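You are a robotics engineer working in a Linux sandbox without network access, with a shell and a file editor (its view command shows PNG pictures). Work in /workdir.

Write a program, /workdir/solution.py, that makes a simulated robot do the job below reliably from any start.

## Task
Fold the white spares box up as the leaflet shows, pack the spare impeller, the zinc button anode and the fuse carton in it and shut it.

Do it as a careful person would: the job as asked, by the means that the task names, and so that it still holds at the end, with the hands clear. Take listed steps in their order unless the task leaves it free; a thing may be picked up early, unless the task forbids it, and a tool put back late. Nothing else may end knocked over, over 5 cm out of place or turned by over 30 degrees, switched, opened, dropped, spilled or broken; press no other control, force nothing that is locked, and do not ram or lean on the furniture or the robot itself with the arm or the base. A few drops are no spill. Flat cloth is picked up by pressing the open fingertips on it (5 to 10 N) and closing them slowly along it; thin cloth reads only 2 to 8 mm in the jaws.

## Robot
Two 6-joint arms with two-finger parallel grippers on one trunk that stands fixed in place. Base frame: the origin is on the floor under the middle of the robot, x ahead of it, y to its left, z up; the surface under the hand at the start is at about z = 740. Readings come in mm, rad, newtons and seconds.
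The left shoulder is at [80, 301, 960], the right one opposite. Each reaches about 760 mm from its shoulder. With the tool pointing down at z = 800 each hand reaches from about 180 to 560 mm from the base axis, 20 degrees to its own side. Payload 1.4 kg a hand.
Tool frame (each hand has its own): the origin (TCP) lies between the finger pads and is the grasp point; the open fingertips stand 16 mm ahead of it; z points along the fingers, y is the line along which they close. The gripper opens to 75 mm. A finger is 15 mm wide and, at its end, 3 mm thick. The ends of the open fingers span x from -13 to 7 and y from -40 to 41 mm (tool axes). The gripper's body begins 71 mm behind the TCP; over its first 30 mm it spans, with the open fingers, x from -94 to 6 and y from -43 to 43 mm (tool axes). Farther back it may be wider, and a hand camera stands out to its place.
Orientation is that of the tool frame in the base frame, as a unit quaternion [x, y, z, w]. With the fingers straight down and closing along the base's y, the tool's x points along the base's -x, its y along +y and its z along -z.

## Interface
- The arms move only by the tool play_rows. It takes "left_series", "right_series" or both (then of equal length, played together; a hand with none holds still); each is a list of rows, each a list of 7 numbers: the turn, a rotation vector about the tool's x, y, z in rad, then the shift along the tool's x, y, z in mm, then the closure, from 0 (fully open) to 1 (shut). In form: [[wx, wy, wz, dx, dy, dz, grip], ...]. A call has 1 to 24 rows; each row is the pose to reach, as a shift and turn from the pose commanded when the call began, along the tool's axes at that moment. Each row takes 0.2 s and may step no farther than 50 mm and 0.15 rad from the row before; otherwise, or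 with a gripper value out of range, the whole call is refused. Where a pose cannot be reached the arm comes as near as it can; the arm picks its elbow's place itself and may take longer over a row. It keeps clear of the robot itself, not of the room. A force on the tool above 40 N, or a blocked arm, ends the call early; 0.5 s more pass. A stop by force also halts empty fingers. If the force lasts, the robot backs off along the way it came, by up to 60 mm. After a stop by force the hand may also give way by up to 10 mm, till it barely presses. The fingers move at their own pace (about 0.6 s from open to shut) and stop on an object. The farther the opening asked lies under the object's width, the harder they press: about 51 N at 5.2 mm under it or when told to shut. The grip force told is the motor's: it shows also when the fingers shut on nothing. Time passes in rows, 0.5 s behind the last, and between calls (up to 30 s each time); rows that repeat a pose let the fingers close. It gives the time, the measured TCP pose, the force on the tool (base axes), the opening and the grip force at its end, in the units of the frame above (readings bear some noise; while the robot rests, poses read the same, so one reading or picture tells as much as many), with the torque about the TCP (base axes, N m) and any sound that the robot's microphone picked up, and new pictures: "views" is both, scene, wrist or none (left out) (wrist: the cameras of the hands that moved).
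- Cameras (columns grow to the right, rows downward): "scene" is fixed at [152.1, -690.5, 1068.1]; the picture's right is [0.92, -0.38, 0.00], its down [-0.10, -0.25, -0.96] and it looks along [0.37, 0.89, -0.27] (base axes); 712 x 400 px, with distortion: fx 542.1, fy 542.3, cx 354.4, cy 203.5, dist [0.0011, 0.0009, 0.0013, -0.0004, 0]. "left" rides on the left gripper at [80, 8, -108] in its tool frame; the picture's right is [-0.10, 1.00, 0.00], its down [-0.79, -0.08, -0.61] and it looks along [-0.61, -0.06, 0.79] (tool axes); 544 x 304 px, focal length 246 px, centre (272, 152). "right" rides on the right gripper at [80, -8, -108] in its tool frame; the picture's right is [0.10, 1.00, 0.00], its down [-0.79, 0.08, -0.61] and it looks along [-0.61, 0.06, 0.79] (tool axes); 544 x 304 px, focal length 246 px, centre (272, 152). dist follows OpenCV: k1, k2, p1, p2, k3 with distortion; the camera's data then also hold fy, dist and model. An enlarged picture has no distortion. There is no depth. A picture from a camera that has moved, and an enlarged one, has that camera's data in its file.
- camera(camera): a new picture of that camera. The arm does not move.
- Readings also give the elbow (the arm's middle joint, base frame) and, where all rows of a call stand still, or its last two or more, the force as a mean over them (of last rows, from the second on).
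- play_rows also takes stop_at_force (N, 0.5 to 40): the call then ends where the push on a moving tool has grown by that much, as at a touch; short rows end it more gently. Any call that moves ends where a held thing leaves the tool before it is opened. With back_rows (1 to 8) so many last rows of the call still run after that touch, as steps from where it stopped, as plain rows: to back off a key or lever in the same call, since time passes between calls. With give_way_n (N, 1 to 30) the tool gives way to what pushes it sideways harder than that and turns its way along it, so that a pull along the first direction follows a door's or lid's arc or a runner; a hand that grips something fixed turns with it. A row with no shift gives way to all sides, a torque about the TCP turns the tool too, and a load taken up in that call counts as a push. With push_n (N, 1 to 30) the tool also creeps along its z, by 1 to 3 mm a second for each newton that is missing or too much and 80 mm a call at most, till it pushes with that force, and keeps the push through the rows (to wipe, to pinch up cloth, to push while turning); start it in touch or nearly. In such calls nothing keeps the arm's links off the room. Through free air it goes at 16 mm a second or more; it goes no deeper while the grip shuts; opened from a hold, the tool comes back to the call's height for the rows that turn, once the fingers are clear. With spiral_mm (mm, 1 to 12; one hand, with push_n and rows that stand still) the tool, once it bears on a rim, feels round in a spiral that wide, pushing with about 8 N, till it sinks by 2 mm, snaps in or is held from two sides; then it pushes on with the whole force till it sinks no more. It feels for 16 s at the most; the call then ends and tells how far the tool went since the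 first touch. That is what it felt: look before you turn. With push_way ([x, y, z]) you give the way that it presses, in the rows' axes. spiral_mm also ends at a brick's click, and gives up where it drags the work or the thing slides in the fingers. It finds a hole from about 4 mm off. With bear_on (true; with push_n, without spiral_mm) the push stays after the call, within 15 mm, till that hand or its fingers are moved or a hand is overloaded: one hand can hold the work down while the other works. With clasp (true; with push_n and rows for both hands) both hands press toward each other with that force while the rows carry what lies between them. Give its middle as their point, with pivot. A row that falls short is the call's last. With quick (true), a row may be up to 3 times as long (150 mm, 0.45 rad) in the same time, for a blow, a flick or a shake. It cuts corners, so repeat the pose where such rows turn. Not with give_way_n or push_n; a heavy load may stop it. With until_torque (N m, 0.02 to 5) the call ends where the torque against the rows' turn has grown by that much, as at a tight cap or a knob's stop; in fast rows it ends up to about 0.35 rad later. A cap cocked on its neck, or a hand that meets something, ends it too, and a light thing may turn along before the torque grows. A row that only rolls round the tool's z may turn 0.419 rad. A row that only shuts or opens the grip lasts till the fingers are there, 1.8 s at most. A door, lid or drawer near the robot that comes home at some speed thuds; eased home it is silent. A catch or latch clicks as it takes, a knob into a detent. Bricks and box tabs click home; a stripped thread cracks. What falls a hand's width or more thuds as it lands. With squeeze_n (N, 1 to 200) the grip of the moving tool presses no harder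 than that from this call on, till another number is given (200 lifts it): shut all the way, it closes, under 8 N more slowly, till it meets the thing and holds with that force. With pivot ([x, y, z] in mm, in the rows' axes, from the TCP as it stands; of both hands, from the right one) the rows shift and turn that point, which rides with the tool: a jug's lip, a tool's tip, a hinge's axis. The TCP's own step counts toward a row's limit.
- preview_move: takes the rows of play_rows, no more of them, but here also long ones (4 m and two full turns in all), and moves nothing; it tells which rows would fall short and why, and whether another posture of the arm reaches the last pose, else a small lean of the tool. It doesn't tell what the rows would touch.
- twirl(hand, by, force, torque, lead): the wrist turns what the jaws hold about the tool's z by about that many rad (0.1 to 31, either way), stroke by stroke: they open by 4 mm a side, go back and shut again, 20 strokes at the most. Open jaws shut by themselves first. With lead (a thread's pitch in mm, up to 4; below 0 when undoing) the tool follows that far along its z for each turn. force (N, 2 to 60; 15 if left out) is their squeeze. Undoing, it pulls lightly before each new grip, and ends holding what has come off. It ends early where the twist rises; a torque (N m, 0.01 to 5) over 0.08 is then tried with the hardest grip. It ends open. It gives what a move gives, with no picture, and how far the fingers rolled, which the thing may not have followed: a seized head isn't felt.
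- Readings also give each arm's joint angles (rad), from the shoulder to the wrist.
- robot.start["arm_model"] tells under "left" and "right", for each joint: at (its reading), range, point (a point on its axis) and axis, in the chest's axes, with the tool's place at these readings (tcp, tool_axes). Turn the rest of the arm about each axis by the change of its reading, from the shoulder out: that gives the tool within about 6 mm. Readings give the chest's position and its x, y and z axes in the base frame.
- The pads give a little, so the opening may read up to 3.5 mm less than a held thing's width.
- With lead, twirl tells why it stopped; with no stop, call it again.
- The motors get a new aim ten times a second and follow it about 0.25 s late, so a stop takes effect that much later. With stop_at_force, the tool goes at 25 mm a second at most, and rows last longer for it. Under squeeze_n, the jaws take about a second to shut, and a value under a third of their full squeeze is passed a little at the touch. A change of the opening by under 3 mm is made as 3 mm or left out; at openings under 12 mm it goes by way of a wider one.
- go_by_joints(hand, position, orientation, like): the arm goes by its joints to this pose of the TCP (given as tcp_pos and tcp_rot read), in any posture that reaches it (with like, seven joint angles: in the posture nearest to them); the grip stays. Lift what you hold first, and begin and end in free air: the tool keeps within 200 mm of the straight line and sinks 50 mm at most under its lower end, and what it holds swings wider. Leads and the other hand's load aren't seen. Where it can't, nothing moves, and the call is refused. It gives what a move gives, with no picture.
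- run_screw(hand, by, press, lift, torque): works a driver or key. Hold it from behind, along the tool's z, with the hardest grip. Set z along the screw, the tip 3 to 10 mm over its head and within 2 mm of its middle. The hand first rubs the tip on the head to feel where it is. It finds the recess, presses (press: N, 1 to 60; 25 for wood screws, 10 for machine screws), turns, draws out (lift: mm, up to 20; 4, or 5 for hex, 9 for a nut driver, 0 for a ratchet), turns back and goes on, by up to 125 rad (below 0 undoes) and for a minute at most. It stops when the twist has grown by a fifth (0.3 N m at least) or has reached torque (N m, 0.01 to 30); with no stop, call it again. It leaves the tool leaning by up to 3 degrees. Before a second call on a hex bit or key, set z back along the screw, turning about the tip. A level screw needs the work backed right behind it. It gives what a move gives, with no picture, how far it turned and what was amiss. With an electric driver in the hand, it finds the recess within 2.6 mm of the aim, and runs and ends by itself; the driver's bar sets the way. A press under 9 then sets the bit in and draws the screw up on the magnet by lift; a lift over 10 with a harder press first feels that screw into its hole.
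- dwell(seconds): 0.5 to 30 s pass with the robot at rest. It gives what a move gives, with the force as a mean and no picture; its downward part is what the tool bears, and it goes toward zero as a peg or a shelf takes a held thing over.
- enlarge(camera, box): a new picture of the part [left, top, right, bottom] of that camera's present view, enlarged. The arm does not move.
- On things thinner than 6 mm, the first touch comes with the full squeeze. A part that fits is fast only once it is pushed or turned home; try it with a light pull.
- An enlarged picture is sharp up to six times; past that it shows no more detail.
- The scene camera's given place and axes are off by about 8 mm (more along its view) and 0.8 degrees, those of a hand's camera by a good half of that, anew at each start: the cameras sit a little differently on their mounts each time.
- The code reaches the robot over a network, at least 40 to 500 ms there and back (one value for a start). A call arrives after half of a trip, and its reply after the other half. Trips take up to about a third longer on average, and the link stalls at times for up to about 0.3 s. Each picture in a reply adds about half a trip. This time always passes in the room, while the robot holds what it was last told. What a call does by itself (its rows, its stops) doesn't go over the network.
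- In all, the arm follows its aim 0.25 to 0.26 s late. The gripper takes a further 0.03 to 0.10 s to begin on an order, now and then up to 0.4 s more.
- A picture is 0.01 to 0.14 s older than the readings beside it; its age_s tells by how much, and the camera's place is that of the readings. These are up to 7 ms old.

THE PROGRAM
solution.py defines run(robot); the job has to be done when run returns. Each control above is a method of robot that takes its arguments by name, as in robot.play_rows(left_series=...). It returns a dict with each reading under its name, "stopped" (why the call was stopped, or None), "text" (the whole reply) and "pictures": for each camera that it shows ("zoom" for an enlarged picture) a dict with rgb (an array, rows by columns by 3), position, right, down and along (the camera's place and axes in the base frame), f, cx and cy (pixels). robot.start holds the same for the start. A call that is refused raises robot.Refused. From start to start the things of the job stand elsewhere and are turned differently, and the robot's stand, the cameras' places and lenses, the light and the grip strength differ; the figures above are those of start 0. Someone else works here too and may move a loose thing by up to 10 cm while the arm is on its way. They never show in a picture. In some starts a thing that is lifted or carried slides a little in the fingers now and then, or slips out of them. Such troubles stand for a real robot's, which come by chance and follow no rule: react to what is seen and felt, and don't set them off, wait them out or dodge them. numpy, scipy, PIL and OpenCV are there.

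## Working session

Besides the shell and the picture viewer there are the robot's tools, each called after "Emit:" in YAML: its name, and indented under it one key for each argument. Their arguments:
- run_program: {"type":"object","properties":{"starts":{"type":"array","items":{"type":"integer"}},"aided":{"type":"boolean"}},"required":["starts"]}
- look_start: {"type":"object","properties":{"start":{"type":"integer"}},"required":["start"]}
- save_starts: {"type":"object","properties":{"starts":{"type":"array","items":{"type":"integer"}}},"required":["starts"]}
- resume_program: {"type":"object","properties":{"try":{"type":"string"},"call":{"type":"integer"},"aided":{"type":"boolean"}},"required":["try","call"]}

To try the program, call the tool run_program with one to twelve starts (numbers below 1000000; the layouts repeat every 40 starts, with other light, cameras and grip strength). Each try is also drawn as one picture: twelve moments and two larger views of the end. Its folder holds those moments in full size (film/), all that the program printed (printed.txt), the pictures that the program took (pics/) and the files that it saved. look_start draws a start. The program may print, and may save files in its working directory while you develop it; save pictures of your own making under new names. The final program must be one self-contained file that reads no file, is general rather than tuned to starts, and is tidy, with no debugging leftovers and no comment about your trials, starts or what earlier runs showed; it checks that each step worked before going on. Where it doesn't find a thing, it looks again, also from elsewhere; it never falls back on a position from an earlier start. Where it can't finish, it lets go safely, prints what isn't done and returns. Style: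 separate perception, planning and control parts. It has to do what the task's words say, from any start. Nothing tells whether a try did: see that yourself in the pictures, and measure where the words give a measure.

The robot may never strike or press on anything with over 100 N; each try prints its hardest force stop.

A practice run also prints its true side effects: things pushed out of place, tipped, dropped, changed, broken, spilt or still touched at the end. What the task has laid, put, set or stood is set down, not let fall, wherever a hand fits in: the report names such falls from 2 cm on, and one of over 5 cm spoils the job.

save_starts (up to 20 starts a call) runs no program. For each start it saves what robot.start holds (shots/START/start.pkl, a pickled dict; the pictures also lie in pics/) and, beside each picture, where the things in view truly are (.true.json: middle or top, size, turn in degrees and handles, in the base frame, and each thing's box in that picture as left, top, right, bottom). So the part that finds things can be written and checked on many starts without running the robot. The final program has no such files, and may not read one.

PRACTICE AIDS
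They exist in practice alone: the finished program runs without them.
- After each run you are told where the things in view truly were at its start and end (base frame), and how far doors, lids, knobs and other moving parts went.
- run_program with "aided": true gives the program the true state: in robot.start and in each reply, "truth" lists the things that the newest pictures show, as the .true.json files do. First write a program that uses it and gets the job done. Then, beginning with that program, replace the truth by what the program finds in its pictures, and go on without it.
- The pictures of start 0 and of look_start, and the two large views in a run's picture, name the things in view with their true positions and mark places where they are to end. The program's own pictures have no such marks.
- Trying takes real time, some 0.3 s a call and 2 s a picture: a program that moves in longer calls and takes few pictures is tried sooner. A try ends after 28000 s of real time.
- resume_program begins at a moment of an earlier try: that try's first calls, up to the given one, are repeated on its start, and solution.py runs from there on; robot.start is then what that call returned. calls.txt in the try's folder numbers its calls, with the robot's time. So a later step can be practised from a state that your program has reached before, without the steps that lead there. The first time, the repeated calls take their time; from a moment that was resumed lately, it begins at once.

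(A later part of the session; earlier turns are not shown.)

View /workdir/tmp.png

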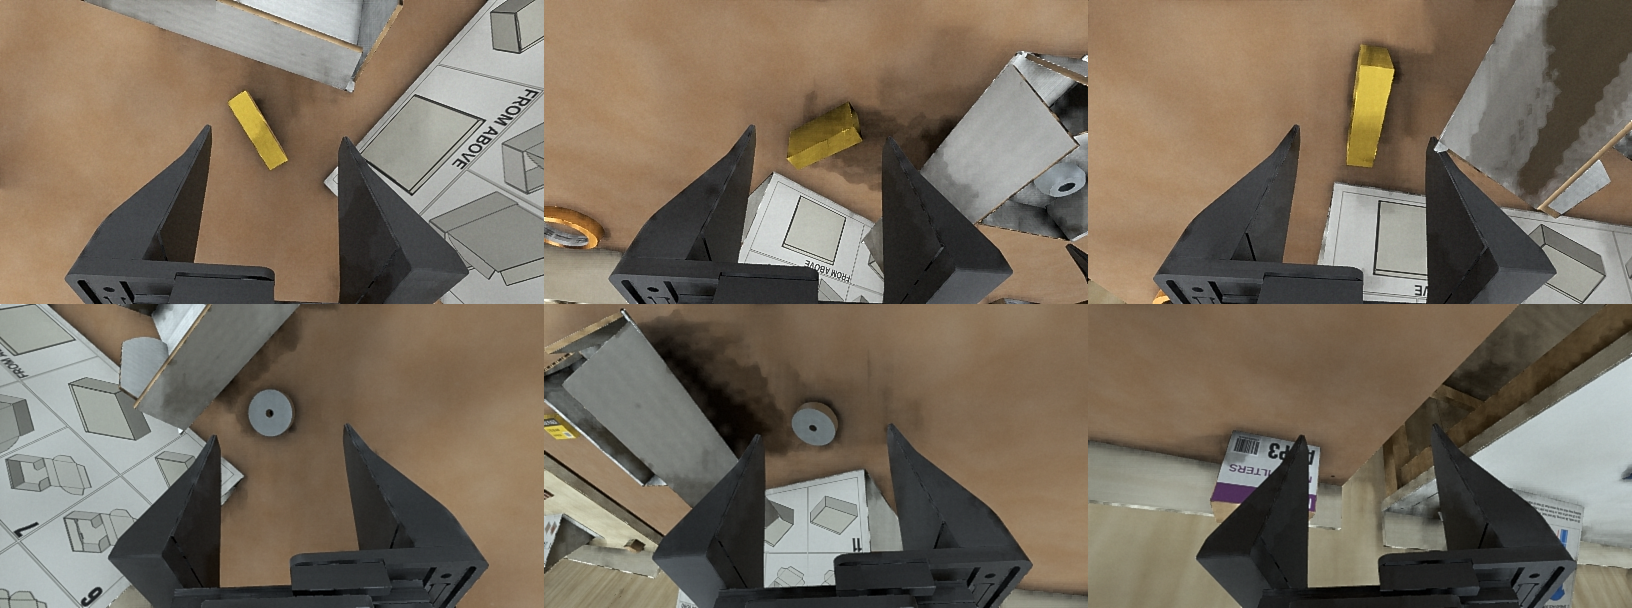

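```bash
cd /workdir && ./b.sh && wc -l src/*.py solution.py && cat src/g_job.py
```

```text
   137 src/a_geometry.py
   174 src/b_arm.py
   165 src/c_box.py
   215 src/d_see.py
   208 src/d_seeb.py
   186 src/d_seec.py
   285 src/e_plan.py
   399 src/e_planb.py
   326 src/e_planc.py
   207 src/f_control.py
   684 src/g_job.py
  2986 solution.py
  5972 total


Hold = collections.namedtuple("Hold", "holder hand place")


class Worker(Layout):
    """Moves the hands among the things, and keeps its idea of them up to date."""

    def __init__(self, arms):
        super().__init__(on_table(400, 0, 0))
        self.arms, self.models = arms, arms.model
        self.palettes, self.leads, self.glimpses = {}, {name: [] for name in SPARES}, {}
        self.held, self.busy, self.seen = None, set(), False

    # ----- Moving

    def travel(self, hand, q, grip=None):
        """Take a hand through free air to these joint angles."""
        arms, other = self.arms, opposite(hand)
        grip = arms.grip[hand] if grip is None else grip
        if arms.width(hand) > OPENING * (1 - grip) + 30:  # the jaws may be slower than the arm, and must not arrive open
            arms.swing(hand, [arms.wanted[hand]], grip, 7)
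        width = max(arms.width(hand), OPENING * (1 - grip))
        arms.swing(hand, self.route(self.models[hand], arms.wanted[hand], q, width, arms.hands()[other]), grip)
        if gap(arms.at(hand), arms.goal(hand))[0] > 30:
            raise Hitch(f"the {hand} hand is held up on its way")

    def go_to(self, hand, T, grip=None):
        self.travel(hand, self.models[hand].joints_for(T)[0], grip)
        self.arms.settle(hand)

    def park(self, hand):
        if np.abs(self.arms.wanted[hand] - PARK[hand]).max() > 0.01:
            self.travel(hand, PARK[hand])

    def make_way(self, hand, poses):
        """Park the other hand if it is idle and near any of these poses."""
        other = opposite(hand)
        at, width = self.arms.hands()[other]
        if other not in self.busy and any(hands_apart({hand: T, other: at}, {hand: OPENING, other: width}) < 90 for T in poses):
            self.park(other)

    def perform(self, script):
        arms, hand = self.arms, script.hand
        if all(h == hand for h, _, _ in script.poses()):
            self.make_way(hand, [T for _, T, _ in script.poses()][::3])
        before = {**{name: self.angles[name] for name in script.result}, **script.mishap, **self.otherwise}
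        self.seen, self.otherwise = False, {**script.result, **script.mishap, **self.otherwise}
        extra = dict.fromkeys(HANDS, NO_PUSH)
        for stroke in script.strokes:
            if stroke.free:
                self.go_to(hand, stroke.ways[hand][0].T, stroke.ways[hand][0].grip)
            elif stroke.ways:
                ways = {h: [Aim(aim.T, aim.push + extra[h], aim.grip) for aim in way] for h, way in stroke.ways.items()}
                arms.move(ways, stroke.step, **({"squeeze_n": stroke.squeeze} if stroke.squeeze else {}))
            if stroke.insist:
                arms.catch_up(stroke.ways, stroke.insist)
                extra = {h: arms.push[h] - way[-1].push for h, way in stroke.ways.items()}
            if stroke.reads and not stroke.reads[0] <= arms.width(hand) <= stroke.reads[1]:
                raise Hitch(f"the {hand} jaws read {arms.width(hand):.1f} mm where they should hold card")
            if stroke.hold:
                arms.wait(stroke.hold)
        self.angles.update(script.result)
        self.otherwise = before

    def back_off(self, hand):
        """Let go of whatever the hand has and draw it back."""
        arms = self.arms
        T = arms.at(hand)
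        grip = closure(arms.width(hand) + 22) if 0.3 < arms.width(hand) < 60 else arms.grip[hand]
        away = [backed(T, 45), shifted(T, 45 * Z)]
        away = max(away, key=lambda A: min(0, self.models[hand].joints_for(A)[1], self.clearances(hand, A, OPENING, {})["beam"]))
        try:
            arms.move({hand: [T, Aim(T, grip=grip), T, T, away]}, 10)
        except Hitch as hitch:
            print("While drawing back:", hitch)
        self.busy.discard(hand)
        if self.held and self.held.hand == hand:
            self.held = None

    def hold(self, holder):
        script = holding(self, holder)
        self.held = Hold(holder, script.hand, self.place)
        self.perform(script)
        self.busy.add(script.hand)
        self.arms.ease(script.hand)

    def let_go(self):
        if self.held:
            holder, hand, _ = self.held
            T = self.arms.goal(hand)
            way = [T, shifted(T, 10 * Z)] if holder else [T, Aim(T, grip=closure(26)), T, T, shifted(T, 50 * Z)]
            self.arms.move({hand: way}, 10)
            self.busy.discard(hand)
            self.held = None

    # ----- Looking

    def photograph(self, camera):
        picture = self.arms.picture(camera)
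        picture.classes = self.palettes[camera].classes(picture)
        for hand in HANDS:
            if len(self.load[hand]):
                picture.hidden = picture.hidden | picture.covered([carry(self.arms.at(hand), self.load[hand])], 4)
        picture.blind = self.blind(picture)
        return picture

    def box_picture(self, hand):
        picture = self.photograph(hand)
        picture.hidden = picture.hidden | self.behind_spares(picture)
        picture.blind = picture.blind | picture.hidden
        return picture

    def look(self, hands, subject=(), doubt=1.0):
        """Bring the box's place and creases up to date, with an eye to the subject's creases."""
        arms, pictures, fit = self.arms, [], None
        expected, otherwise = dict(self.angles), {**self.angles, **self.otherwise}
        for hand in (list(hands) * 4)[:4]:
            if opposite(hand) not in self.busy:
                self.park(opposite(hand))
            q = self.box_view(self.models[hand], arms.hands(), subject, pictures)
            if q is None:
                continue
            self.travel(hand, q, OPEN)
            pictures.insert(0, self.box_picture(hand))
            fit = locate_box(pictures, self.place, expected, otherwise, self.loose())
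            if fit.misfit() < 2 * GOOD_FIT:
                self.set_place(fit.shape.place)
                self.angles = dict(fit.shape.angles)
            if fit.misfit() < GOOD_FIT and Doubt(fit.shape, subject, self.loose(), pictures).left().max() < doubt:
                break
        if fit is None or fit.misfit() > 2 * GOOD_FIT:
            self.angles = expected
            raise Hitch("the box is not to be made out")
        self.seen, self.otherwise = True, {}

    def see_spares(self, picture, expected=None):
        """Take in the spares that a picture shows well on the table, and return their names; one just seen need not show its colour."""
        masked, found = picture.blind | picture.covered(box_hulls(self.place, self.angles), 3), []
        for name in ("carton", "impeller", "anode"):
            spot = None if name in self.packed else spot_spares(picture, masked).get(name)
            self.glimpses[name] = [spot[1][:3, 3]] if spot else []
            guesses = [(spot[1], 0.55)] if spot and spot[0] > 0.6 and gap(spot[1], picture.pose)[0] < 450 else []
            for guess, enough in guesses + ([(self.spares[name], 0.7)] if name == expected else []):
                filled, place = fit_spare(picture, ~picture.classes["table"] & (masked == 0), name, guess)
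                if filled > enough and picture.share_shown(carry(place, 1.15 * SPARES[name].hull)) > 0.72:
                    self.spares[name] = place
                    found.append(name)
                    break
            if name in self.spares:
                masked = masked | picture.covered([carry(self.spares[name], SPARES[name].hull)], 2)
        return found

    def sees(self, picture, name, just_seen=False):
        """Whether a picture shows this spare well, on the table or on the card; its place is taken in."""
        if name in self.see_spares(picture, name if just_seen else None):
            return True
        others = [carry(at, SPARES[other].hull) for other, at in self.spares.items() if other != name]
        place = spot_on_card(picture, picture.hidden | picture.covered(others, 3), name, self.flat())
        if place is not None:
            self.spares[name] = place
        return place is not None

    def view(self, target, distance):
        """Point the camera of a free hand at the target; returns that hand, or None."""
        for hand in sorted(set(HANDS) - self.busy, key=lambda h: np.linalg.norm(target - arm_base(h))):
            other = opposite(hand)
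            beside_it = self.arms.hands()[other] if other in self.busy else (forward(other, PARK[other]), OPENING)
            q = self.plain_view(self.models[hand], target, distance, beside_it)
            if q is not None:
                self.make_way(hand, [self.models[hand].tool(q)])
                self.travel(hand, q, OPEN)
                return hand
        return None

    def find_spare(self, name):
        """Look at a spare from close by: where it was last seen, where it seemed to be, then wherever the views have shown least."""
        likely = [self.spares[name][:3, 3]] if name in self.spares else self.leads[name][:3]
        points, followed_up = np.vstack([self.open_table(), self.open_card()]), list(likely)
        away, looks = np.linalg.norm(points - (likely + [self.place[:3, 3]])[0], axis=1), np.zeros(len(points))
        while likely or looks.min() < 2:
            k = np.argmin(away + 300 * looks + 1e4 * (looks >= 2))
            target, distance = (likely.pop(0), 280) if likely else (points[k], 350 - 80 * looks[k])
            shown = np.linalg.norm(points - target, axis=1) < 60
            if hand := self.view(target, distance):
                picture = self.photograph(hand)
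                shown |= picture.shows_table(points)
                if self.sees(picture, name):
                    at = self.spares[name][:3, 3]
                    if np.linalg.norm(at - target) < 60 or not (hand := self.view(at, 280)) or self.sees(self.photograph(hand), name):
                        return self.spares[name]
                fresh = [at for at in self.glimpses[name] if all(np.linalg.norm(at - old) > 25 for old in followed_up)]
                likely, followed_up = likely + fresh, followed_up + fresh
            looks += shown
        raise Trouble(f"the {name} is not to be found")


# =============================================================================
# The job
# =============================================================================

class Job(Worker):
    def __init__(self, arms):
        super().__init__(arms)
        self.calibration, self.bench, self.sites, self.site = None, None, {}, None

    # ----- Getting to know the place

    def first_sight(self, again):
        """Find the flat blank, and return the scene camera's picture."""
        arms, self.calibration = self.arms, Calibration(self.models)
        self.leaflet = on_table(520, 0, 0)
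        for hand in HANDS:
            self.park(hand)
        scene = arms.picture("scene")
        found = None if again % 2 else find_blank(scene, Picture(arms.robot.start["pictures"]["scene"], "scene"))
        for y in (150, -150, 0, 300, -300):
            if not found and (hand := self.view(np.array([400.0, y, TABLE]), 380)):
                found = find_blank(arms.picture(hand))
        if not found:
            raise Hitch("the flat box is not to be found")
        self.set_place(found[0])
        self.leaflet = on_table(max(480, carry(self.place, BLANK_RIM[0])[:, 0].max() - 30), self.place[1, 3], 0)
        self.calibration.new_place(self.place)
        return scene

    def calibrate(self, hand, count):
        """Fit the arm's model to views of the flat blank, and return the pictures."""
        calibration, pictures, sighted = self.calibration, [], 0
        self.park(opposite(hand))
        for q in itertools.islice(self.blank_views(self.models[hand], len(calibration.guesses)), 2 * count + 4):
            self.travel(hand, q, OPEN)
            picture, known = self.arms.picture(hand), len(calibration.sightings[hand]) > 2
            sighting = (known and sight_blank(picture, self.place, 14)) or sight_blank(picture, self.place, 40)
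            if not sighting:
                continue
            seen_at = picture.pose @ inverse(sighting[0])
            if known and np.linalg.norm((seen_at - self.place)[:2, 3]) > 15:
                calibration.new_place(seen_at)
                pictures = []
            calibration.add(hand, picture.joints, *sighting)
            pictures, sighted = pictures + [picture], sighted + 1
            if sighted == count:
                calibration.fingertips[hand] = find_fingertips(pictures, self.models[hand].mount) or calibration.fingertips.get(hand)
            calibration.solve(2)
            self.set_place(calibration.place())
            if sighted == count:
                return pictures
        raise Hitch(f"the {hand} camera cannot make out the flat box")

    def survey(self, again):
        """Calibrate the arms, and find the table, the leaflet and the spares."""
        arms, pictures = self.arms, {"scene": [self.first_sight(again)]}
        for hand in HANDS:
            pictures[hand] = self.calibrate(hand, 6)
            for picture in pictures[hand]:
                arms.situate(picture)
            self.palettes[hand] = Palette(pictures[hand], self.place)
            for x, y in ((150, 580), (350, 450), (580, 380), (560, 60), (300, 120)):
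                q = self.plain_view(self.models[hand], np.array([x, y * SIDE[hand], TABLE]), 340, arms.hands()[opposite(hand)])
                if q is not None:
                    self.travel(hand, q)
                    pictures[hand].append(arms.picture(hand))
        fit = locate_camera(pictures["scene"][0], self.place, 14)
        if fit and pictures["scene"][0].clear(carry(self.place, BLANK_RIM[0])).mean() > 0.3:
            arms.scene_pose = pictures["scene"][0].pose = fit[0]
            self.palettes["scene"] = Palette(pictures["scene"], self.place)
        pictures = [picture for camera in self.palettes for picture in pictures[camera]]
        self.bench = Bench(self.place)
        for picture in pictures:
            arms.situate(picture)
            picture.classes = self.palettes[picture.camera].classes(picture)
            self.bench.add(picture)
        self.table, leaflet = self.bench.outline(), self.bench.leaflet()
        self.leaflet = self.leaflet if leaflet is None else leaflet
        spots = [spot_spares(p, self.blind(p) | p.covered(box_hulls(self.place, self.angles), 3)) for p in pictures]
        for name in SPARES:
            for _, place in sorted((spot[name] for spot in spots if name in spot), key=lambda spot: -spot[0]):
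                if all(np.linalg.norm(place[:3, 3] - lead) > 60 for lead in self.leads[name]):
                    self.leads[name].append(place[:3, 3])
        for name in ("carton", "impeller", "anode"):
< truncated lines 296-380 >
... held, and seen as it is now."""
        worker = opposite(holding(self, step.holder).hand)
        if self.site != step.site:
            self.bring(step.site)
        for _ in range(4):
            if not self.held or self.held.holder != step.holder:
                self.let_go()
                self.hold(step.holder)
            if not self.seen:
                self.look([worker], subject)
            if gap(self.place, self.held.place)[0] < 12:
                return
            self.let_go()
        raise Hitch("the box does not stay where it is held")

    def prepare(self, step, again, subject):
        """Get ready for a step and return its script; a box that has strayed out of easy reach is brought back first."""
        if not self.sites[step.site].allows(holding(self, step.holder)):
            self.site = None
        self.get_ready(step, subject)
        if not self.sites[step.site].allows(step.plan(self, again)):
            self.site = None
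            self.get_ready(step, subject)
        return step.plan(self, again)

    def fold(self, step, again):
        def folded():
            return all(low <= self.angles[name] <= high for name, (low, high) in step.ranges.items())

        if again and folded():
            return
        script = self.prepare(step, again, step.ranges)
        self.perform(script)
        self.look([script.hand], step.ranges)
        if not folded():
            self.otherwise = {**script.result, **script.mishap}
            raise Hitch("the card does not stay folded")

    def close_wall(self):
        """Squeeze the double wall shut right down to its foot, and return how far off the hand that leaves."""
        arms, hand = self.arms, self.front_hand
        for _ in range(5):
            self.perform(squeeze_wall(self))
            lag = (arms.at(hand) - arms.goal(hand))[:3, 3]
            if lag[2] < 3 and arms.width(hand) < DOUBLE_WALL[1]:
                break
        if not DOUBLE_WALL[0] < arms.width(hand) < DOUBLE_WALL[1] + 4:
            raise Hitch("the inner wall does not fold down")
        return lag

    def lock_wall(self, step, again):
        """Roll the inner wall into the box and work at it until both of its tabs have clicked home."""
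        arms, script = self.arms, self.prepare(step, again, ["front"])
        if arms.clicks < 2:
            self.perform(script)
            lag = self.close_wall()
            for force in (20, 22, 25, 27, 27):
                if arms.clicks < 2:
                    self.perform(rub_wall_down(self, force))
                if arms.clicks < 2 and arms.width(script.hand) > DOUBLE_WALL[1]:
                    lag = self.close_wall()
            self.perform(leave_wall(self))
            self.set_place(shifted(self.place, (lag @ self.v) * self.v))
            self.otherwise = {}
        self.perform(press_wall_top(self))
        if arms.clicks < 2:
            self.otherwise = {"front": 50.0, "top": 45.0, "inner": 30.0}
            raise Hitch("the inner wall's tabs do not click home")
        self.locked = [name for name in CREASES if name.startswith(("front", "top", "inner", "side"))]
        self.angles.update(dict.fromkeys(self.locked, 90.0))
        self.otherwise = {}

    # ----- Packing

    def plan_without(self, name, plan):
        """What plan(place) gives for a spare, which is no obstacle meanwhile."""
        place = self.spares.pop(name)
        result, self.spares[name] = plan(place), place
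        return result

    def line_up(self, name, plan):
        """Open a hand over a spare as planned by plan(place). Returns the transfer, or None if there is no way,
        and the pose of the hand's camera, or None if the spare is known to be there but does not show."""
        lies_still = False
        self.find_spare(name)
        for _ in range(5):
            place, transfer = self.spares[name], self.plan_without(name, plan)
            if transfer is None:
                return None, None
            hand = transfer.hand
            self.make_way(hand, [transfer.take, transfer.put, shifted(transfer.put, 150 * Z)])
            self.go_to(hand, before_taking(transfer.take), OPEN)
            picture = self.photograph(hand)
            shows = self.sees(picture, name, True)
            if lies_still and not shows:
                return transfer, None
            transfer = shows and followed(transfer, self.spares[name], picture.pose)
            if not transfer:
                lies_still = gap(self.find_spare(name), place)[0] < 6
            elif self.models[hand].joints_for(transfer.take)[1] > 0.005:
                return transfer, picture.pose
            else:
                self.spares[name] = transfer.origin
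        raise Hitch(f"the {name} does not show clearly")

    def grasp(self, name, plan):
        """Pick a spare up as planned by plan(place); returns the transfer, or None if there is no way."""
        arms, spare = self.arms, SPARES[name]
        transfer, camera = self.line_up(name, plan)
        if transfer is None:
            return None
        hand, T, place = transfer.hand, transfer.take, transfer.origin
        arms.move({hand: [Aim(before_taking(T), grip=closure(opening_for(name, place))), before_taking(T), backed(T, 28)]}, 15)
        rise = self.feel_table(hand, T)
        shift = rise * Z if camera is None else along_sight(camera, place[:3, 3] + 10 * Z, rise)
        T, place = shifted(T, shift), shifted(place, shift)
        if np.linalg.norm(shift[:2]) > 3:
            arms.move({hand: [shifted(T, 4 * Z - shift * SIDEWAYS)]}, 8)
            self.feel_table(hand, T)
        low = (T, -2 * Z) if name == "anode" else (shifted(T, 2 * Z), NO_PUSH)  # the anode is a dome with a low rim
        arms.move({hand: [Aim(*low)] + [Aim(*low, SHUT)] * 6}, squeeze_n=spare.squeeze)
        transfer = transfer._replace(take=T, origin=place)
        del self.spares[name]
        arms.carried, self.load[hand] = transfer, carry(inverse(T) @ place, box_surface(spare.hull.min(0), spare.hull.max(0), 20))
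        if not self.holds_spare():
            arms.move({hand: [shifted(T, 5 * Z)] * 6})
        self.check_grip()
        arms.move({hand: [shifted(T, LIFT * Z)]}, 10)
        self.check_grip()
        return transfer

    def feel_table(self, hand, T):
        """Set the fingertips down in this pose, and return how much higher than that they come to rest."""
        self.arms.move({hand: [shifted(T, 5 * Z)] * 2 + [Aim(T, -3 * Z)] * 3}, 8)
        rise = self.arms.at(hand)[2, 3] - T[2, 3]
        if rise > 13:
            raise Hitch("the fingers do not get down to the table")
        return max(rise, -5.0)

    def holds_spare(self):
        return abs(self.arms.width(self.arms.carried.hand) - SPARES[self.arms.carried.name].width) < 7

    def check_grip(self):
        if not self.holds_spare():
            raise Hitch(f"the {self.arms.carried.name} is not in the jaws")

    def leave_spare(self, place):
        carried, self.arms.carried = self.arms.carried, None
        self.spares[carried.name], self.load[carried.hand] = place, np.zeros((0, 3))

    def carry_to(self, T):
        """Take the carried spare to this pose, keeping it low over the table for as long as there is room."""
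        arms, hand = self.arms, self.arms.carried.hand
        way = self.level_way(self.models[hand], arms.goal(hand), T, arms.width(hand), arms.hands()[opposite(hand)])
        if way:
            arms.move({hand: way})
        self.go_to(hand, T)

    def set_down(self, T, place):
        """Lower the carried spare till it stands, and let go."""
        arms, hand = self.arms, self.arms.carried.hand
        arms.move({hand: [shifted(T, 15 * Z), shifted(T, 3 * Z), Aim(T, -2 * Z), Aim(T, -2 * Z)]}, 10)
        self.check_grip()
        self.leave_spare(place)
        T = shifted(T, 2 * Z)
        arms.move({hand: [Aim(T, grip=closure(arms.width(hand) + 10)), T, T, shifted(T, (HOVER + 10) * Z)]}, 12)

    def put_back(self):
        """Return a carried spare to where it was taken; if it has slipped out, take it to be below the hand and return its name."""
        carried = self.arms.carried
        if carried and self.holds_spare():
            self.carry_to(shifted(carried.take, LIFT * Z))
            self.set_down(carried.take, carried.origin)
        elif carried:
            self.leave_spare(on_table(*self.arms.at(carried.hand)[:2, 3], 0))
            return carried.name
        return None

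    def set_aside(self, name, taken):
        """Carry a spare to a free spot of the table that is easy to reach, or else slide it to where it can be taken."""
        def plan(place):
            spots = free_spots(self, self.bench, name, place, taken)
            ways = (plan_transfer(self, self.models, name, place, spot) for spot in [*spots[:4], *spots[4::1 + len(spots) // 12]])
            return next((way for way in ways if way and not screened(self, self.models, name, way.place, self.sites["shut"].place)), None)

        transfer = self.grasp(name, plan)
        if transfer:
            self.carry_to(shifted(transfer.put, LIFT * Z))
            self.set_down(transfer.put, transfer.place)
        elif way := self.plan_without(name, lambda place: slide_spare(self, self.models, name, place)):
            self.perform(way[0])
            self.spares[name] = way[1]
            self.look([way[0].hand])
        else:
            raise Trouble(f"the {name} is out of reach")

    def uncover(self, name):
        """If the open box keeps the hands from a spare, slide the box to a place where it does not."""
        def screens(place):
            return screened(self, self.models, name, self.spares[name], place)

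        if not on_card(self.spares[name]) and screens(self.place):
            places = sorted((site.place for site in self.sites.values()), key=lambda place: -gap(place, self.spares[name])[0])
            self.slide_tray(next((place for place in places if not screens(place)), places[0]))
            self.let_go()

    def pack(self, name):
        def plan(place):
            return plan_transfer(self, self.models, name, place, self.spot(*SPARES[name].slot, CARD), self.u if name == "carton" else self.v)

        for _ in range(3):
            self.bring("shut")
            self.let_go()
            transfer = self.grasp(name, plan)
            if transfer:
                break
            self.uncover(name)
            self.set_aside(name, np.vstack([self.sites["shut"].footprint(at) for at in (self.place, self.sites["shut"].place)]))
        else:
            raise Hitch(f"no hand can take the {name} into the box")
        hand = transfer.hand
        self.carry_to(before_putting(transfer.put))
        fit = locate_box([self.box_picture(hand)], self.place, self.angles, self.angles, self.loose())
        if fit.misfit() < 2 * GOOD_FIT and gap(fit.shape.place, self.place)[0] > 15:
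            self.set_place(fit.shape.place)
            raise Hitch("the box has been moved")
        self.set_down(transfer.put, transfer.place)
        self.packed.add(name)
        self.look([hand])

    # ----- Shutting

    def shut(self):
        arms, sprung = self.arms, {"back": 50.0, "lid": 45.0, "flap": 72.0}
        self.bring("shut")
        self.let_go()
        self.look([self.lid_hand], ("back", "lid", "flap"), 0.85)
        if self.angles["back"] + self.angles["lid"] < 168:
            self.perform(stop_in_front(self))
            self.busy.add(self.front_hand)
            try:
                if self.angles["back"] + self.angles["lid"] < 80:
                    self.perform(crease_lid(self))
                self.perform(straddle_lid(self))
                self.busy.add(self.lid_hand)
                self.perform(leave_stop(self))
                self.tuck()
            except Hitch:
                self.angles.update(sprung)
                raise
        else:
            self.go_to(self.front_hand, shifted(press_lid(self, 0).T, 40 * Z), SHUT)
        self.press_lid_home()
        arms.wait(HOLD_TIME)
        self.otherwise = sprung
        self.look(HANDS, ["lid"])
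        if self.angles["back"] + self.angles["lid"] < 175 or self.angles["back"] < 80:
            raise Hitch("the lid does not stay shut")

    def tuck(self):
        """Get the flap behind the inner wall; if it lands on the wall instead, the lid keeps its hand from coming down."""
        arms, hand = self.arms, self.lid_hand
        for more in (0, 1.5, 3):
            self.perform(tuck_flap(self, more))
            if arms.at(hand)[2, 3] < arms.goal(hand)[2, 3] + 3.5:
                return self.perform(onto_lid(self))
        raise Hitch("the flap does not go into the box")

    def press_lid_home(self):
        """Press the lid down gently until it is level, and lift the hands off it."""
        arms, hand, T = self.arms, self.front_hand, press_lid(self, 0).T
        arms.move({hand: [shifted(T, 8 * Z), press_lid(self, 1.5), press_lid(self, 1.5)]}, 3)
        for force in np.arange(2, 12, 0.7):
            if arms.at(hand)[2, 3] < T[2, 3] + 0.5:
                break
            arms.move({hand: [press_lid(self, force)] * 3})
        if self.lid_hand in self.busy:
            A = arms.goal(self.lid_hand)
            arms.move({self.lid_hand: [shifted(A, 3 * (Z - self.v)), shifted(A, 60 * Z - 10 * self.v)]}, 6)
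        arms.wait(HOLD_TIME)
        arms.move({hand: [T, shifted(T, 20 * Z), shifted(T, 60 * Z)]}, 6)
        self.busy.clear()
        self.angles.update(back=88.0, lid=92.0, flap=88.0)

    def stages(self):
        """What there is to do, in order: (description, action that is told the number of earlier tries)."""
        yield "look over the table", self.survey
        yield "lay the flat box within reach", lambda again: self.lay_out()
        for step in procedure(self):
            yield step.what, functools.partial(self.lock_wall if "inner" in step.ranges else self.fold, step)
        for name in SPARES:
            yield f"pack the {name}", lambda again, name=name: name in self.packed or self.pack(name)
        yield "shut the box", lambda again: self.shut()

    def withdraw(self):
        """Leave the hands empty and clear of everything."""
        for _ in range(3):
            try:
                self.put_back()
                for hand in HANDS:
                    if self.arms.at(hand)[2, 3] < TABLE + 120:
                        self.back_off(hand)
                for hand in HANDS:
                    self.park(hand)
                return
            except (Hitch, self.arms.robot.Refused) as hitch:
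                print("While withdrawing:", hitch)


def run(robot):
    job = Job(Arms(robot))
    stages = job.stages()
    for what, action in stages:
        try:
            job.persist(action)
        except (Trouble, robot.Refused) as trouble:
            print(f"Stopped, as {trouble}. Not done:", "; ".join(dict.fromkeys([what] + [later for later, _ in stages])))
            break
    job.withdraw()
```

```bash
cd /workdir && sed -n 294,382p src/g_job.py
```

```text
                return
            self.set_aside(blocking[0], taken)
        raise Trouble("the spares cannot be set aside")

    def lay_out(self):
        """Slide the flat blank to where both hands can work on it, and calibrate the arms there."""
        self.clear_the_way()
        self.look([self.front_hand])
        self.bring("tray")
        self.calibration.new_place(self.place)
        for hand in (self.front_hand, self.lid_hand):
            self.calibrate(hand, 7)

    # ----- Folding

    def bring(self, name):
        """Move the box to the place for a group of steps."""
        site = self.sites[name]
        for again in range(8):
            if site.will_do(self.place, again):
                self.site = name
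                return
            if name == "tray":
                self.let_go()
                scripts, reached = drag(self, self.models, site.place)
                if not scripts:
                    continue
                for script in scripts:
                    self.perform(script)
                self.set_place(reached)
                self.look([self.front_hand])
            else:
                self.slide_tray(site.place)
        raise Trouble("the box cannot be brought within reach")

    def slide_tray(self, place):
        """Take the locked tray by its front wall and slide it to this place."""
        arms, hand = self.arms, self.front_hand
        if not self.held or self.held.holder:
            self.let_go()
            self.hold(None)
        self.park(self.lid_hand)
        T = place @ inverse(self.place) @ arms.goal(hand)
        arms.move({hand: [arms.goal(hand), T, T, Aim(T, -8 * Z)]}, 10)
        self.set_place(place)
        self.held = Hold(None, hand, self.place)
        self.look([self.lid_hand])

    def recover(self):
        """Get both hands empty and off the box after a hitch, and see how it is now."""
        slipped = self.put_back()
        for hand in sorted(HANDS, key=lambda h: bool(self.held) and h == self.held.hand):
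            if self.arms.at(hand)[2, 3] < TABLE + 220:
                self.back_off(hand)
        self.held, self.busy, self.seen = None, set(), False
        if self.table:
            self.look(HANDS, list(self.otherwise))
        if slipped:
            self.find_spare(slipped)

    def persist(self, action, tries=6):
        """Do action(earlier tries) until it goes without a hitch."""
        for again in range(tries):
            try:
                if again:
                    self.recover()
                return action(again)
            except Hitch as hitch:
                print("A try failed, as", hitch)
        raise Trouble("all tries have failed")

    def get_ready(self, step, subject):
        """Have the box in its place for a step, held, and seen as it is now."""
        worker = opposite(holding(self, step.holder).hand)
        if self.site != step.site:
            self.bring(step.site)
        for _ in range(4):
            if not self.held or self.held.holder != step.holder:
                self.let_go()
                self.hold(step.holder)
            if not self.seen:
                self.look([worker], subject)
            if gap(self.place, self.held.place)[0] < 12:
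                return
            self.let_go()
        raise Hitch("the box does not stay where it is held")

    def prepare(self, step, again, subject):
        """Get ready for a step and return its script; a box that has strayed out of easy reach is brought back first."""
```

```bash
cd /workdir && sed -n 120,326p src/e_planc.py
```

```text
def slack(box, model, T, width, other=None, touching=()):
    """The least room that a pose near the table leaves, beyond the margins."""
    room = np.degrees(model.joints_for(T)[1])
    if room < 2:
        return 4 * (room - 2) - 20
    panels = {name: (P, 0.0) for name, P in panel_poses(box.place, box.angles).items() if name not in touching}
    found = box.clearances(model.hand, T, width, panels, other)
    return min(4 * (room - 2), *(c + 8 * (name in panels or name == "spares") for name, c in found.items() if name != "table"))


def drag(box, models, target, force=12.0):
    """Scripts in which both hands press on flat card and slide it toward the target (if they can), and where it should get to."""
    spots = {box.front_hand: (("front", 103), ("inner", 160), ("floor", 45), ("floor", -10)),
             box.lid_hand: (("lid", -205), ("back", -103), ("floor", -45), ("lid", -250))}
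    flat = box.flat()
    travel = np.linalg.norm(carry(target, BLANK_RIM[0]) - carry(box.place, BLANK_RIM[0]), axis=1).max()

    def find_way(hand, part, others):
        """The hand's poses along the way, if there are any."""
        options = itertools.product(range(4), (0, -55, 55), (0, 15, 28, 40), (0, 45, -45, 90, -90))
        for k, u, pitch, azimuth in sorted(options, key=lambda o: np.abs(o) @ (20, 0.2, 0.5, 0.1)):
            panel, v = spots[hand][k]
            point = carry(inverse(box.place), box.spot(u, v, CARD))
            points = np.array([carry(blend(box.place, target, s), point) for s in np.linspace(0, part, 4 + int(part * travel / 6))])
            rot = pitched(azimuth_of(arm_base(hand) - points.mean(0)) + azimuth, pitch)
            way = [placed(rot, (6 * (pitch > 0), 0, 16), p) for p in points]
            if panel in flat and box.table.inset(points).min() > 15 and all(
                    slack(box, models[hand], way[i], 0, others and (others[i], 0), flat) > 0 for i in (0, -1, len(way) // 2)):
                return way
        return None

    def press(way):
        return [way[0], Aim(way[0], -force * Z)]

    def slide(way):
        return [Aim(B, force * (0.35 * unit(B[:3, 3] - A[:3, 3] + 1e-3 * Z) - Z)) for A, B in zip(way, way[1:])]

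    def lift(way):
        return [Aim(way[-1], -force * Z)] * 2 + [way[-1], shifted(way[-1], 25 * Z)]

    for part in min(1.15, 230 / travel) * np.array([1, 0.6, 0.3]):
        first = find_way(box.front_hand, part, None)
        second = first and find_way(box.lid_hand, part, first)
        if second:
            scripts = Script(box.front_hand), Script(box.lid_hand), Script(box.lid_hand)
            for script, way in zip(scripts, (first, second)):
                script.reach(shifted(way[0], 12 * Z), SHUT, 15)
            scripts[1].move(press(second), 5, press(first))
            scripts[1].move(slide(second), 9, slide(first), insist=SIDEWAYS)
            scripts[2].move(lift(second), 8, lift(first))
            return scripts, blend(box.place, target, 0.87 * part)
    return (), box.place


# ----- Carrying the spares ------------------------------------------------------

HOVER, LIFT = 65.0, 35.0
AIMED, HELD = -3.0, 1.0  # a spare's place along the tool's x; with its shade it looks a little farther off than it is
Transfer = collections.namedtuple("Transfer", "name hand take put origin place")


def grasp_pose(at, azimuth, pitch, x):
    """The fingers on either side of a spare that stands at this point, just clear of what it stands on."""
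    T = placed(pitched(azimuth, pitch), (x, 0, 8), at + 12 * Z)
    return shifted(T, (at[2] + 1 - carry(T, FINGER)[:, 2].min()) * Z)


def before_taking(T):
    return backed(T, HOVER)


def before_putting(T):
    return shifted(T, HOVER * Z)


def on_card(place):
    return place[2, 3] > TABLE + 1


def opening_for(name, place):
    """How far the jaws open to take a spare; in the box there is little room."""
    return SPARES[name].width + 15 if on_card(place) else OPENING


def easiest_grasp(box, model, at, pitch, x, azimuths, width, above):
    """Of these (azimuth, cost) for a hand at a spare, the best that has room, as (cost, azimuth); or None."""
    rated, under = [], box.flat() if at[2] > TABLE + 1 else ()
    for azimuth, cost in azimuths:
        T = grasp_pose(at, azimuth, pitch, x)
        room = min(slack(box, model, A, width, touching=under) for A in (T, above(T)))
        if room > 0:
            rated.append((cost - 2.5 * min(room, 6) - 0.5 * min(room, 24), azimuth))
    return min(rated, default=None)


def any_way(hand, at):
    return [(azimuth_of(arm_base(hand) - at) + a, 0.1 * abs(a)) for a in (0, 25, -25, 50, -50, 75, -75, 100, -100)]


def lined_up(yaw, skews):
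    return [(yaw + flip + a, abs(a)) for flip in (0, 180) for a in skews]


def ways_to_take(box, models, name, place):
    """Each (hand, pitch, cost, azimuth) with which a spare can be picked up."""
    for hand, pitch in itertools.product(HANDS, (0, 10, 20, 30, 41, 50, -12, -20, -28, -34, -40)):
        azimuths = lined_up(yaw_of(place), (0, 12, -12, 24, -24)) if name == "carton" else any_way(hand, place[:3, 3])
        if take := easiest_grasp(box, models[hand], place[:3, 3], pitch, AIMED, azimuths, opening_for(name, place), before_taking):
            yield hand, pitch, *take


def plan_transfer(box, models, name, place, target, along=None):
    """The easiest way to carry a spare to a point, with the hand's camera along a given line if need be; or None."""
    found = []
    for hand, pitch, cost, azimuth in ways_to_take(box, models, name, place):
        azimuths = any_way(hand, target) if along is None else lined_up(azimuth_of(along), [0] if name == "carton" else (0, 20, -20))
        if put := easiest_grasp(box, models[hand], target, pitch, HELD, azimuths, SPARES[name].width + 10, before_putting):
            poses = grasp_pose(place[:3, 3], azimuth, pitch, AIMED), grasp_pose(target, put[1], pitch, HELD), place, pose(turn(Z, put[1]), target)
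            found.append((max(0.5 * pitch, -2 * pitch) + cost + put[0], Transfer(name, hand, *poses)))
    return min(found, key=lambda f: f[0])[1] if found else None


def slide_spare(box, models, name, place, force=6.0):
    """A script in which shut fingertips press on a spare that the jaws cannot take and slide it to where they can,
    and the place that it gets to; or None."""
    spare, flat = SPARES[name], box.flat()

    def room_around(points):
        return np.min([box.table.inset(points), leaflet_distance(box.leaflet, points),
                       *(spare_distance(other, at, points) for other, at in box.spares.items()),
                       *(panel_distance(panel, P, points) for panel, P in panel_poses(box.place, box.angles).items() if panel not in flat)], 0)

    def has_room(hand, T):
        return slack(box, models[hand], T, 0, touching=flat) > 0 and box.clearances(hand, T, 0, {})["table"] > -5

    middle, ends_in_reach = place[:3, 3] + spare.hull[:, 2].max() * Z, []
    for distance, azimuth in itertools.product((30, 75), range(0, 360, 30)):
        shift = distance * turn(Z, azimuth)[:, 0]
        room = room_around(np.linspace(middle, middle + shift, 12))
        if room.min() > min(room[0], spare.radius) - 1 and (ways := list(ways_to_take(box, models, name, shifted(place, shift)))):
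            ends_in_reach.append((min(cost + 0.5 * abs(pitch) for _, pitch, cost, _ in ways), len(ends_in_reach), shift))
    options = itertools.product(sorted(ends_in_reach), (7, 0, -7), (0, 20, 40, 55, 62, 68), (90, -90, 0, 180), HANDS)
    for (*_, shift), beyond, pitch, roll, hand in options:
        rot = pitched(azimuth_of(arm_base(hand) - middle), pitch) @ turn(Z, roll)
        T = placed(rot, (0, 0, 16), middle + beyond * rot[:, 2] * SIDEWAYS)
        if not stretched(models[hand].joints_for(T)[0]) and all(has_room(hand, shifted(T, s * shift + up * Z)) for s in (0, 0.5, 1) for up in (0, 25)):
            script, end = Script(hand), shifted(T, shift)
            script.reach(shifted(T, 25 * Z), SHUT, 0)
            script.move([T, Aim(T, -force * Z), Aim(end, force * (0.35 * unit(shift) - Z)), Aim(end, -force * Z), end, shifted(end, 25 * Z)], 4)
            return script, shifted(place, shift)
    return None


def screened(box, models, name, place, box_place):
    """Whether the box, if it stood open for packing in or near this place, would be what keeps the hands from a spare."""
    def within_reach(at):
        future = copy.copy(box)
        future.angles, future.spares, future.packed = box.sites["shut"].first_angles, {}, set()
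        future.set_place(at)
        return any(ways_to_take(future, models, name, place))

    nearer = unit((place - box_place)[:3, 3] * SIDEWAYS)
    return not within_reach(shifted(box_place, 15 * nearer)) and within_reach(shifted(box_place, -1000 * nearer))


def sight_line(camera, point):
    """The level direction from a camera to a point of the table, how steeply it looks down (tangent),
    and how well it can judge the distance: 0 at a grazing angle, 1 from above."""
    ray = point - camera[:3, 3]
    slope = -ray[2] / np.linalg.norm(ray[:2])
    return unit(ray * SIDEWAYS), slope, np.clip(3 * (slope - 0.35), 0, 1)


def followed(transfer, place, camera):
    """The transfer for a spare that is seen a little off the place that it was planned for, or None if that is too far."""
    shift, twist = place[:3, 3] - transfer.origin[:3, 3], wrap(2 * (yaw_of(place) - yaw_of(transfer.origin))) / 2
    ahead, _, trust = sight_line(camera, place[:3, 3])
    sure = shift - (1 - trust) * (shift @ ahead) * ahead
    if np.linalg.norm(sure) > 15 or np.linalg.norm(shift) > 35 or abs(twist) > 20 - 10 * trust:
        return None
    motion = shifted(about(transfer.origin[:3, 3], turn(Z, trust * twist)), sure)
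    return transfer._replace(take=motion @ transfer.take, origin=motion @ transfer.origin)


def along_sight(camera, point, rise):
    """The shift of a point seen from this camera, if what it lies on turns out to be higher by so much."""
    ahead, slope, trust = sight_line(camera, point)
    return rise * (Z - trust * ahead / slope)


def free_spots(box, bench, name, place, taken):
    """Bare points of the table, out of the way of the taken points and in easy reach, the handiest first."""
    radius, bare = SPARES[name].radius, (bench.share("table") > 0.5) | on_blank(carry(inverse(bench.blank), bench.points), 12)
    for other, at in {**box.spares, name: place}.items():
        bare |= spare_distance(other, at, bench.points.reshape(-1, 3)).reshape(bare.shape) < 25
    bare = cv2.blur(bare.astype(np.float32), (2 * int(radius / bench.CELL) + 3,) * 2) > 0.85
    points = bench.points[::4, ::4][bare[::4, ::4]]
    points = points[(box.table.inset(points) > radius + 10) & (leaflet_distance(box.leaflet, points) > radius + 25)]
    room = cdist(points[:, :2], taken[:, :2]).min(1) - radius - 25
    for at in box.spares.values():
        room = np.minimum(room, np.linalg.norm(points - at[:3, 3], axis=1) - radius - 85)
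    reach = np.min([np.linalg.norm(points - arm_base(hand) * (1, 1, 0) - TABLE * Z, axis=1) for hand in HANDS], 0)
    cost = (np.maximum(np.abs(reach - 380) - 80, 0) + 0.2 * np.linalg.norm(points - place[:3, 3], axis=1)
            - np.minimum(room, 40) - np.minimum(box.table.inset(points) - radius, 50))
    return points[room > 0][np.argsort(cost[room > 0])]
```

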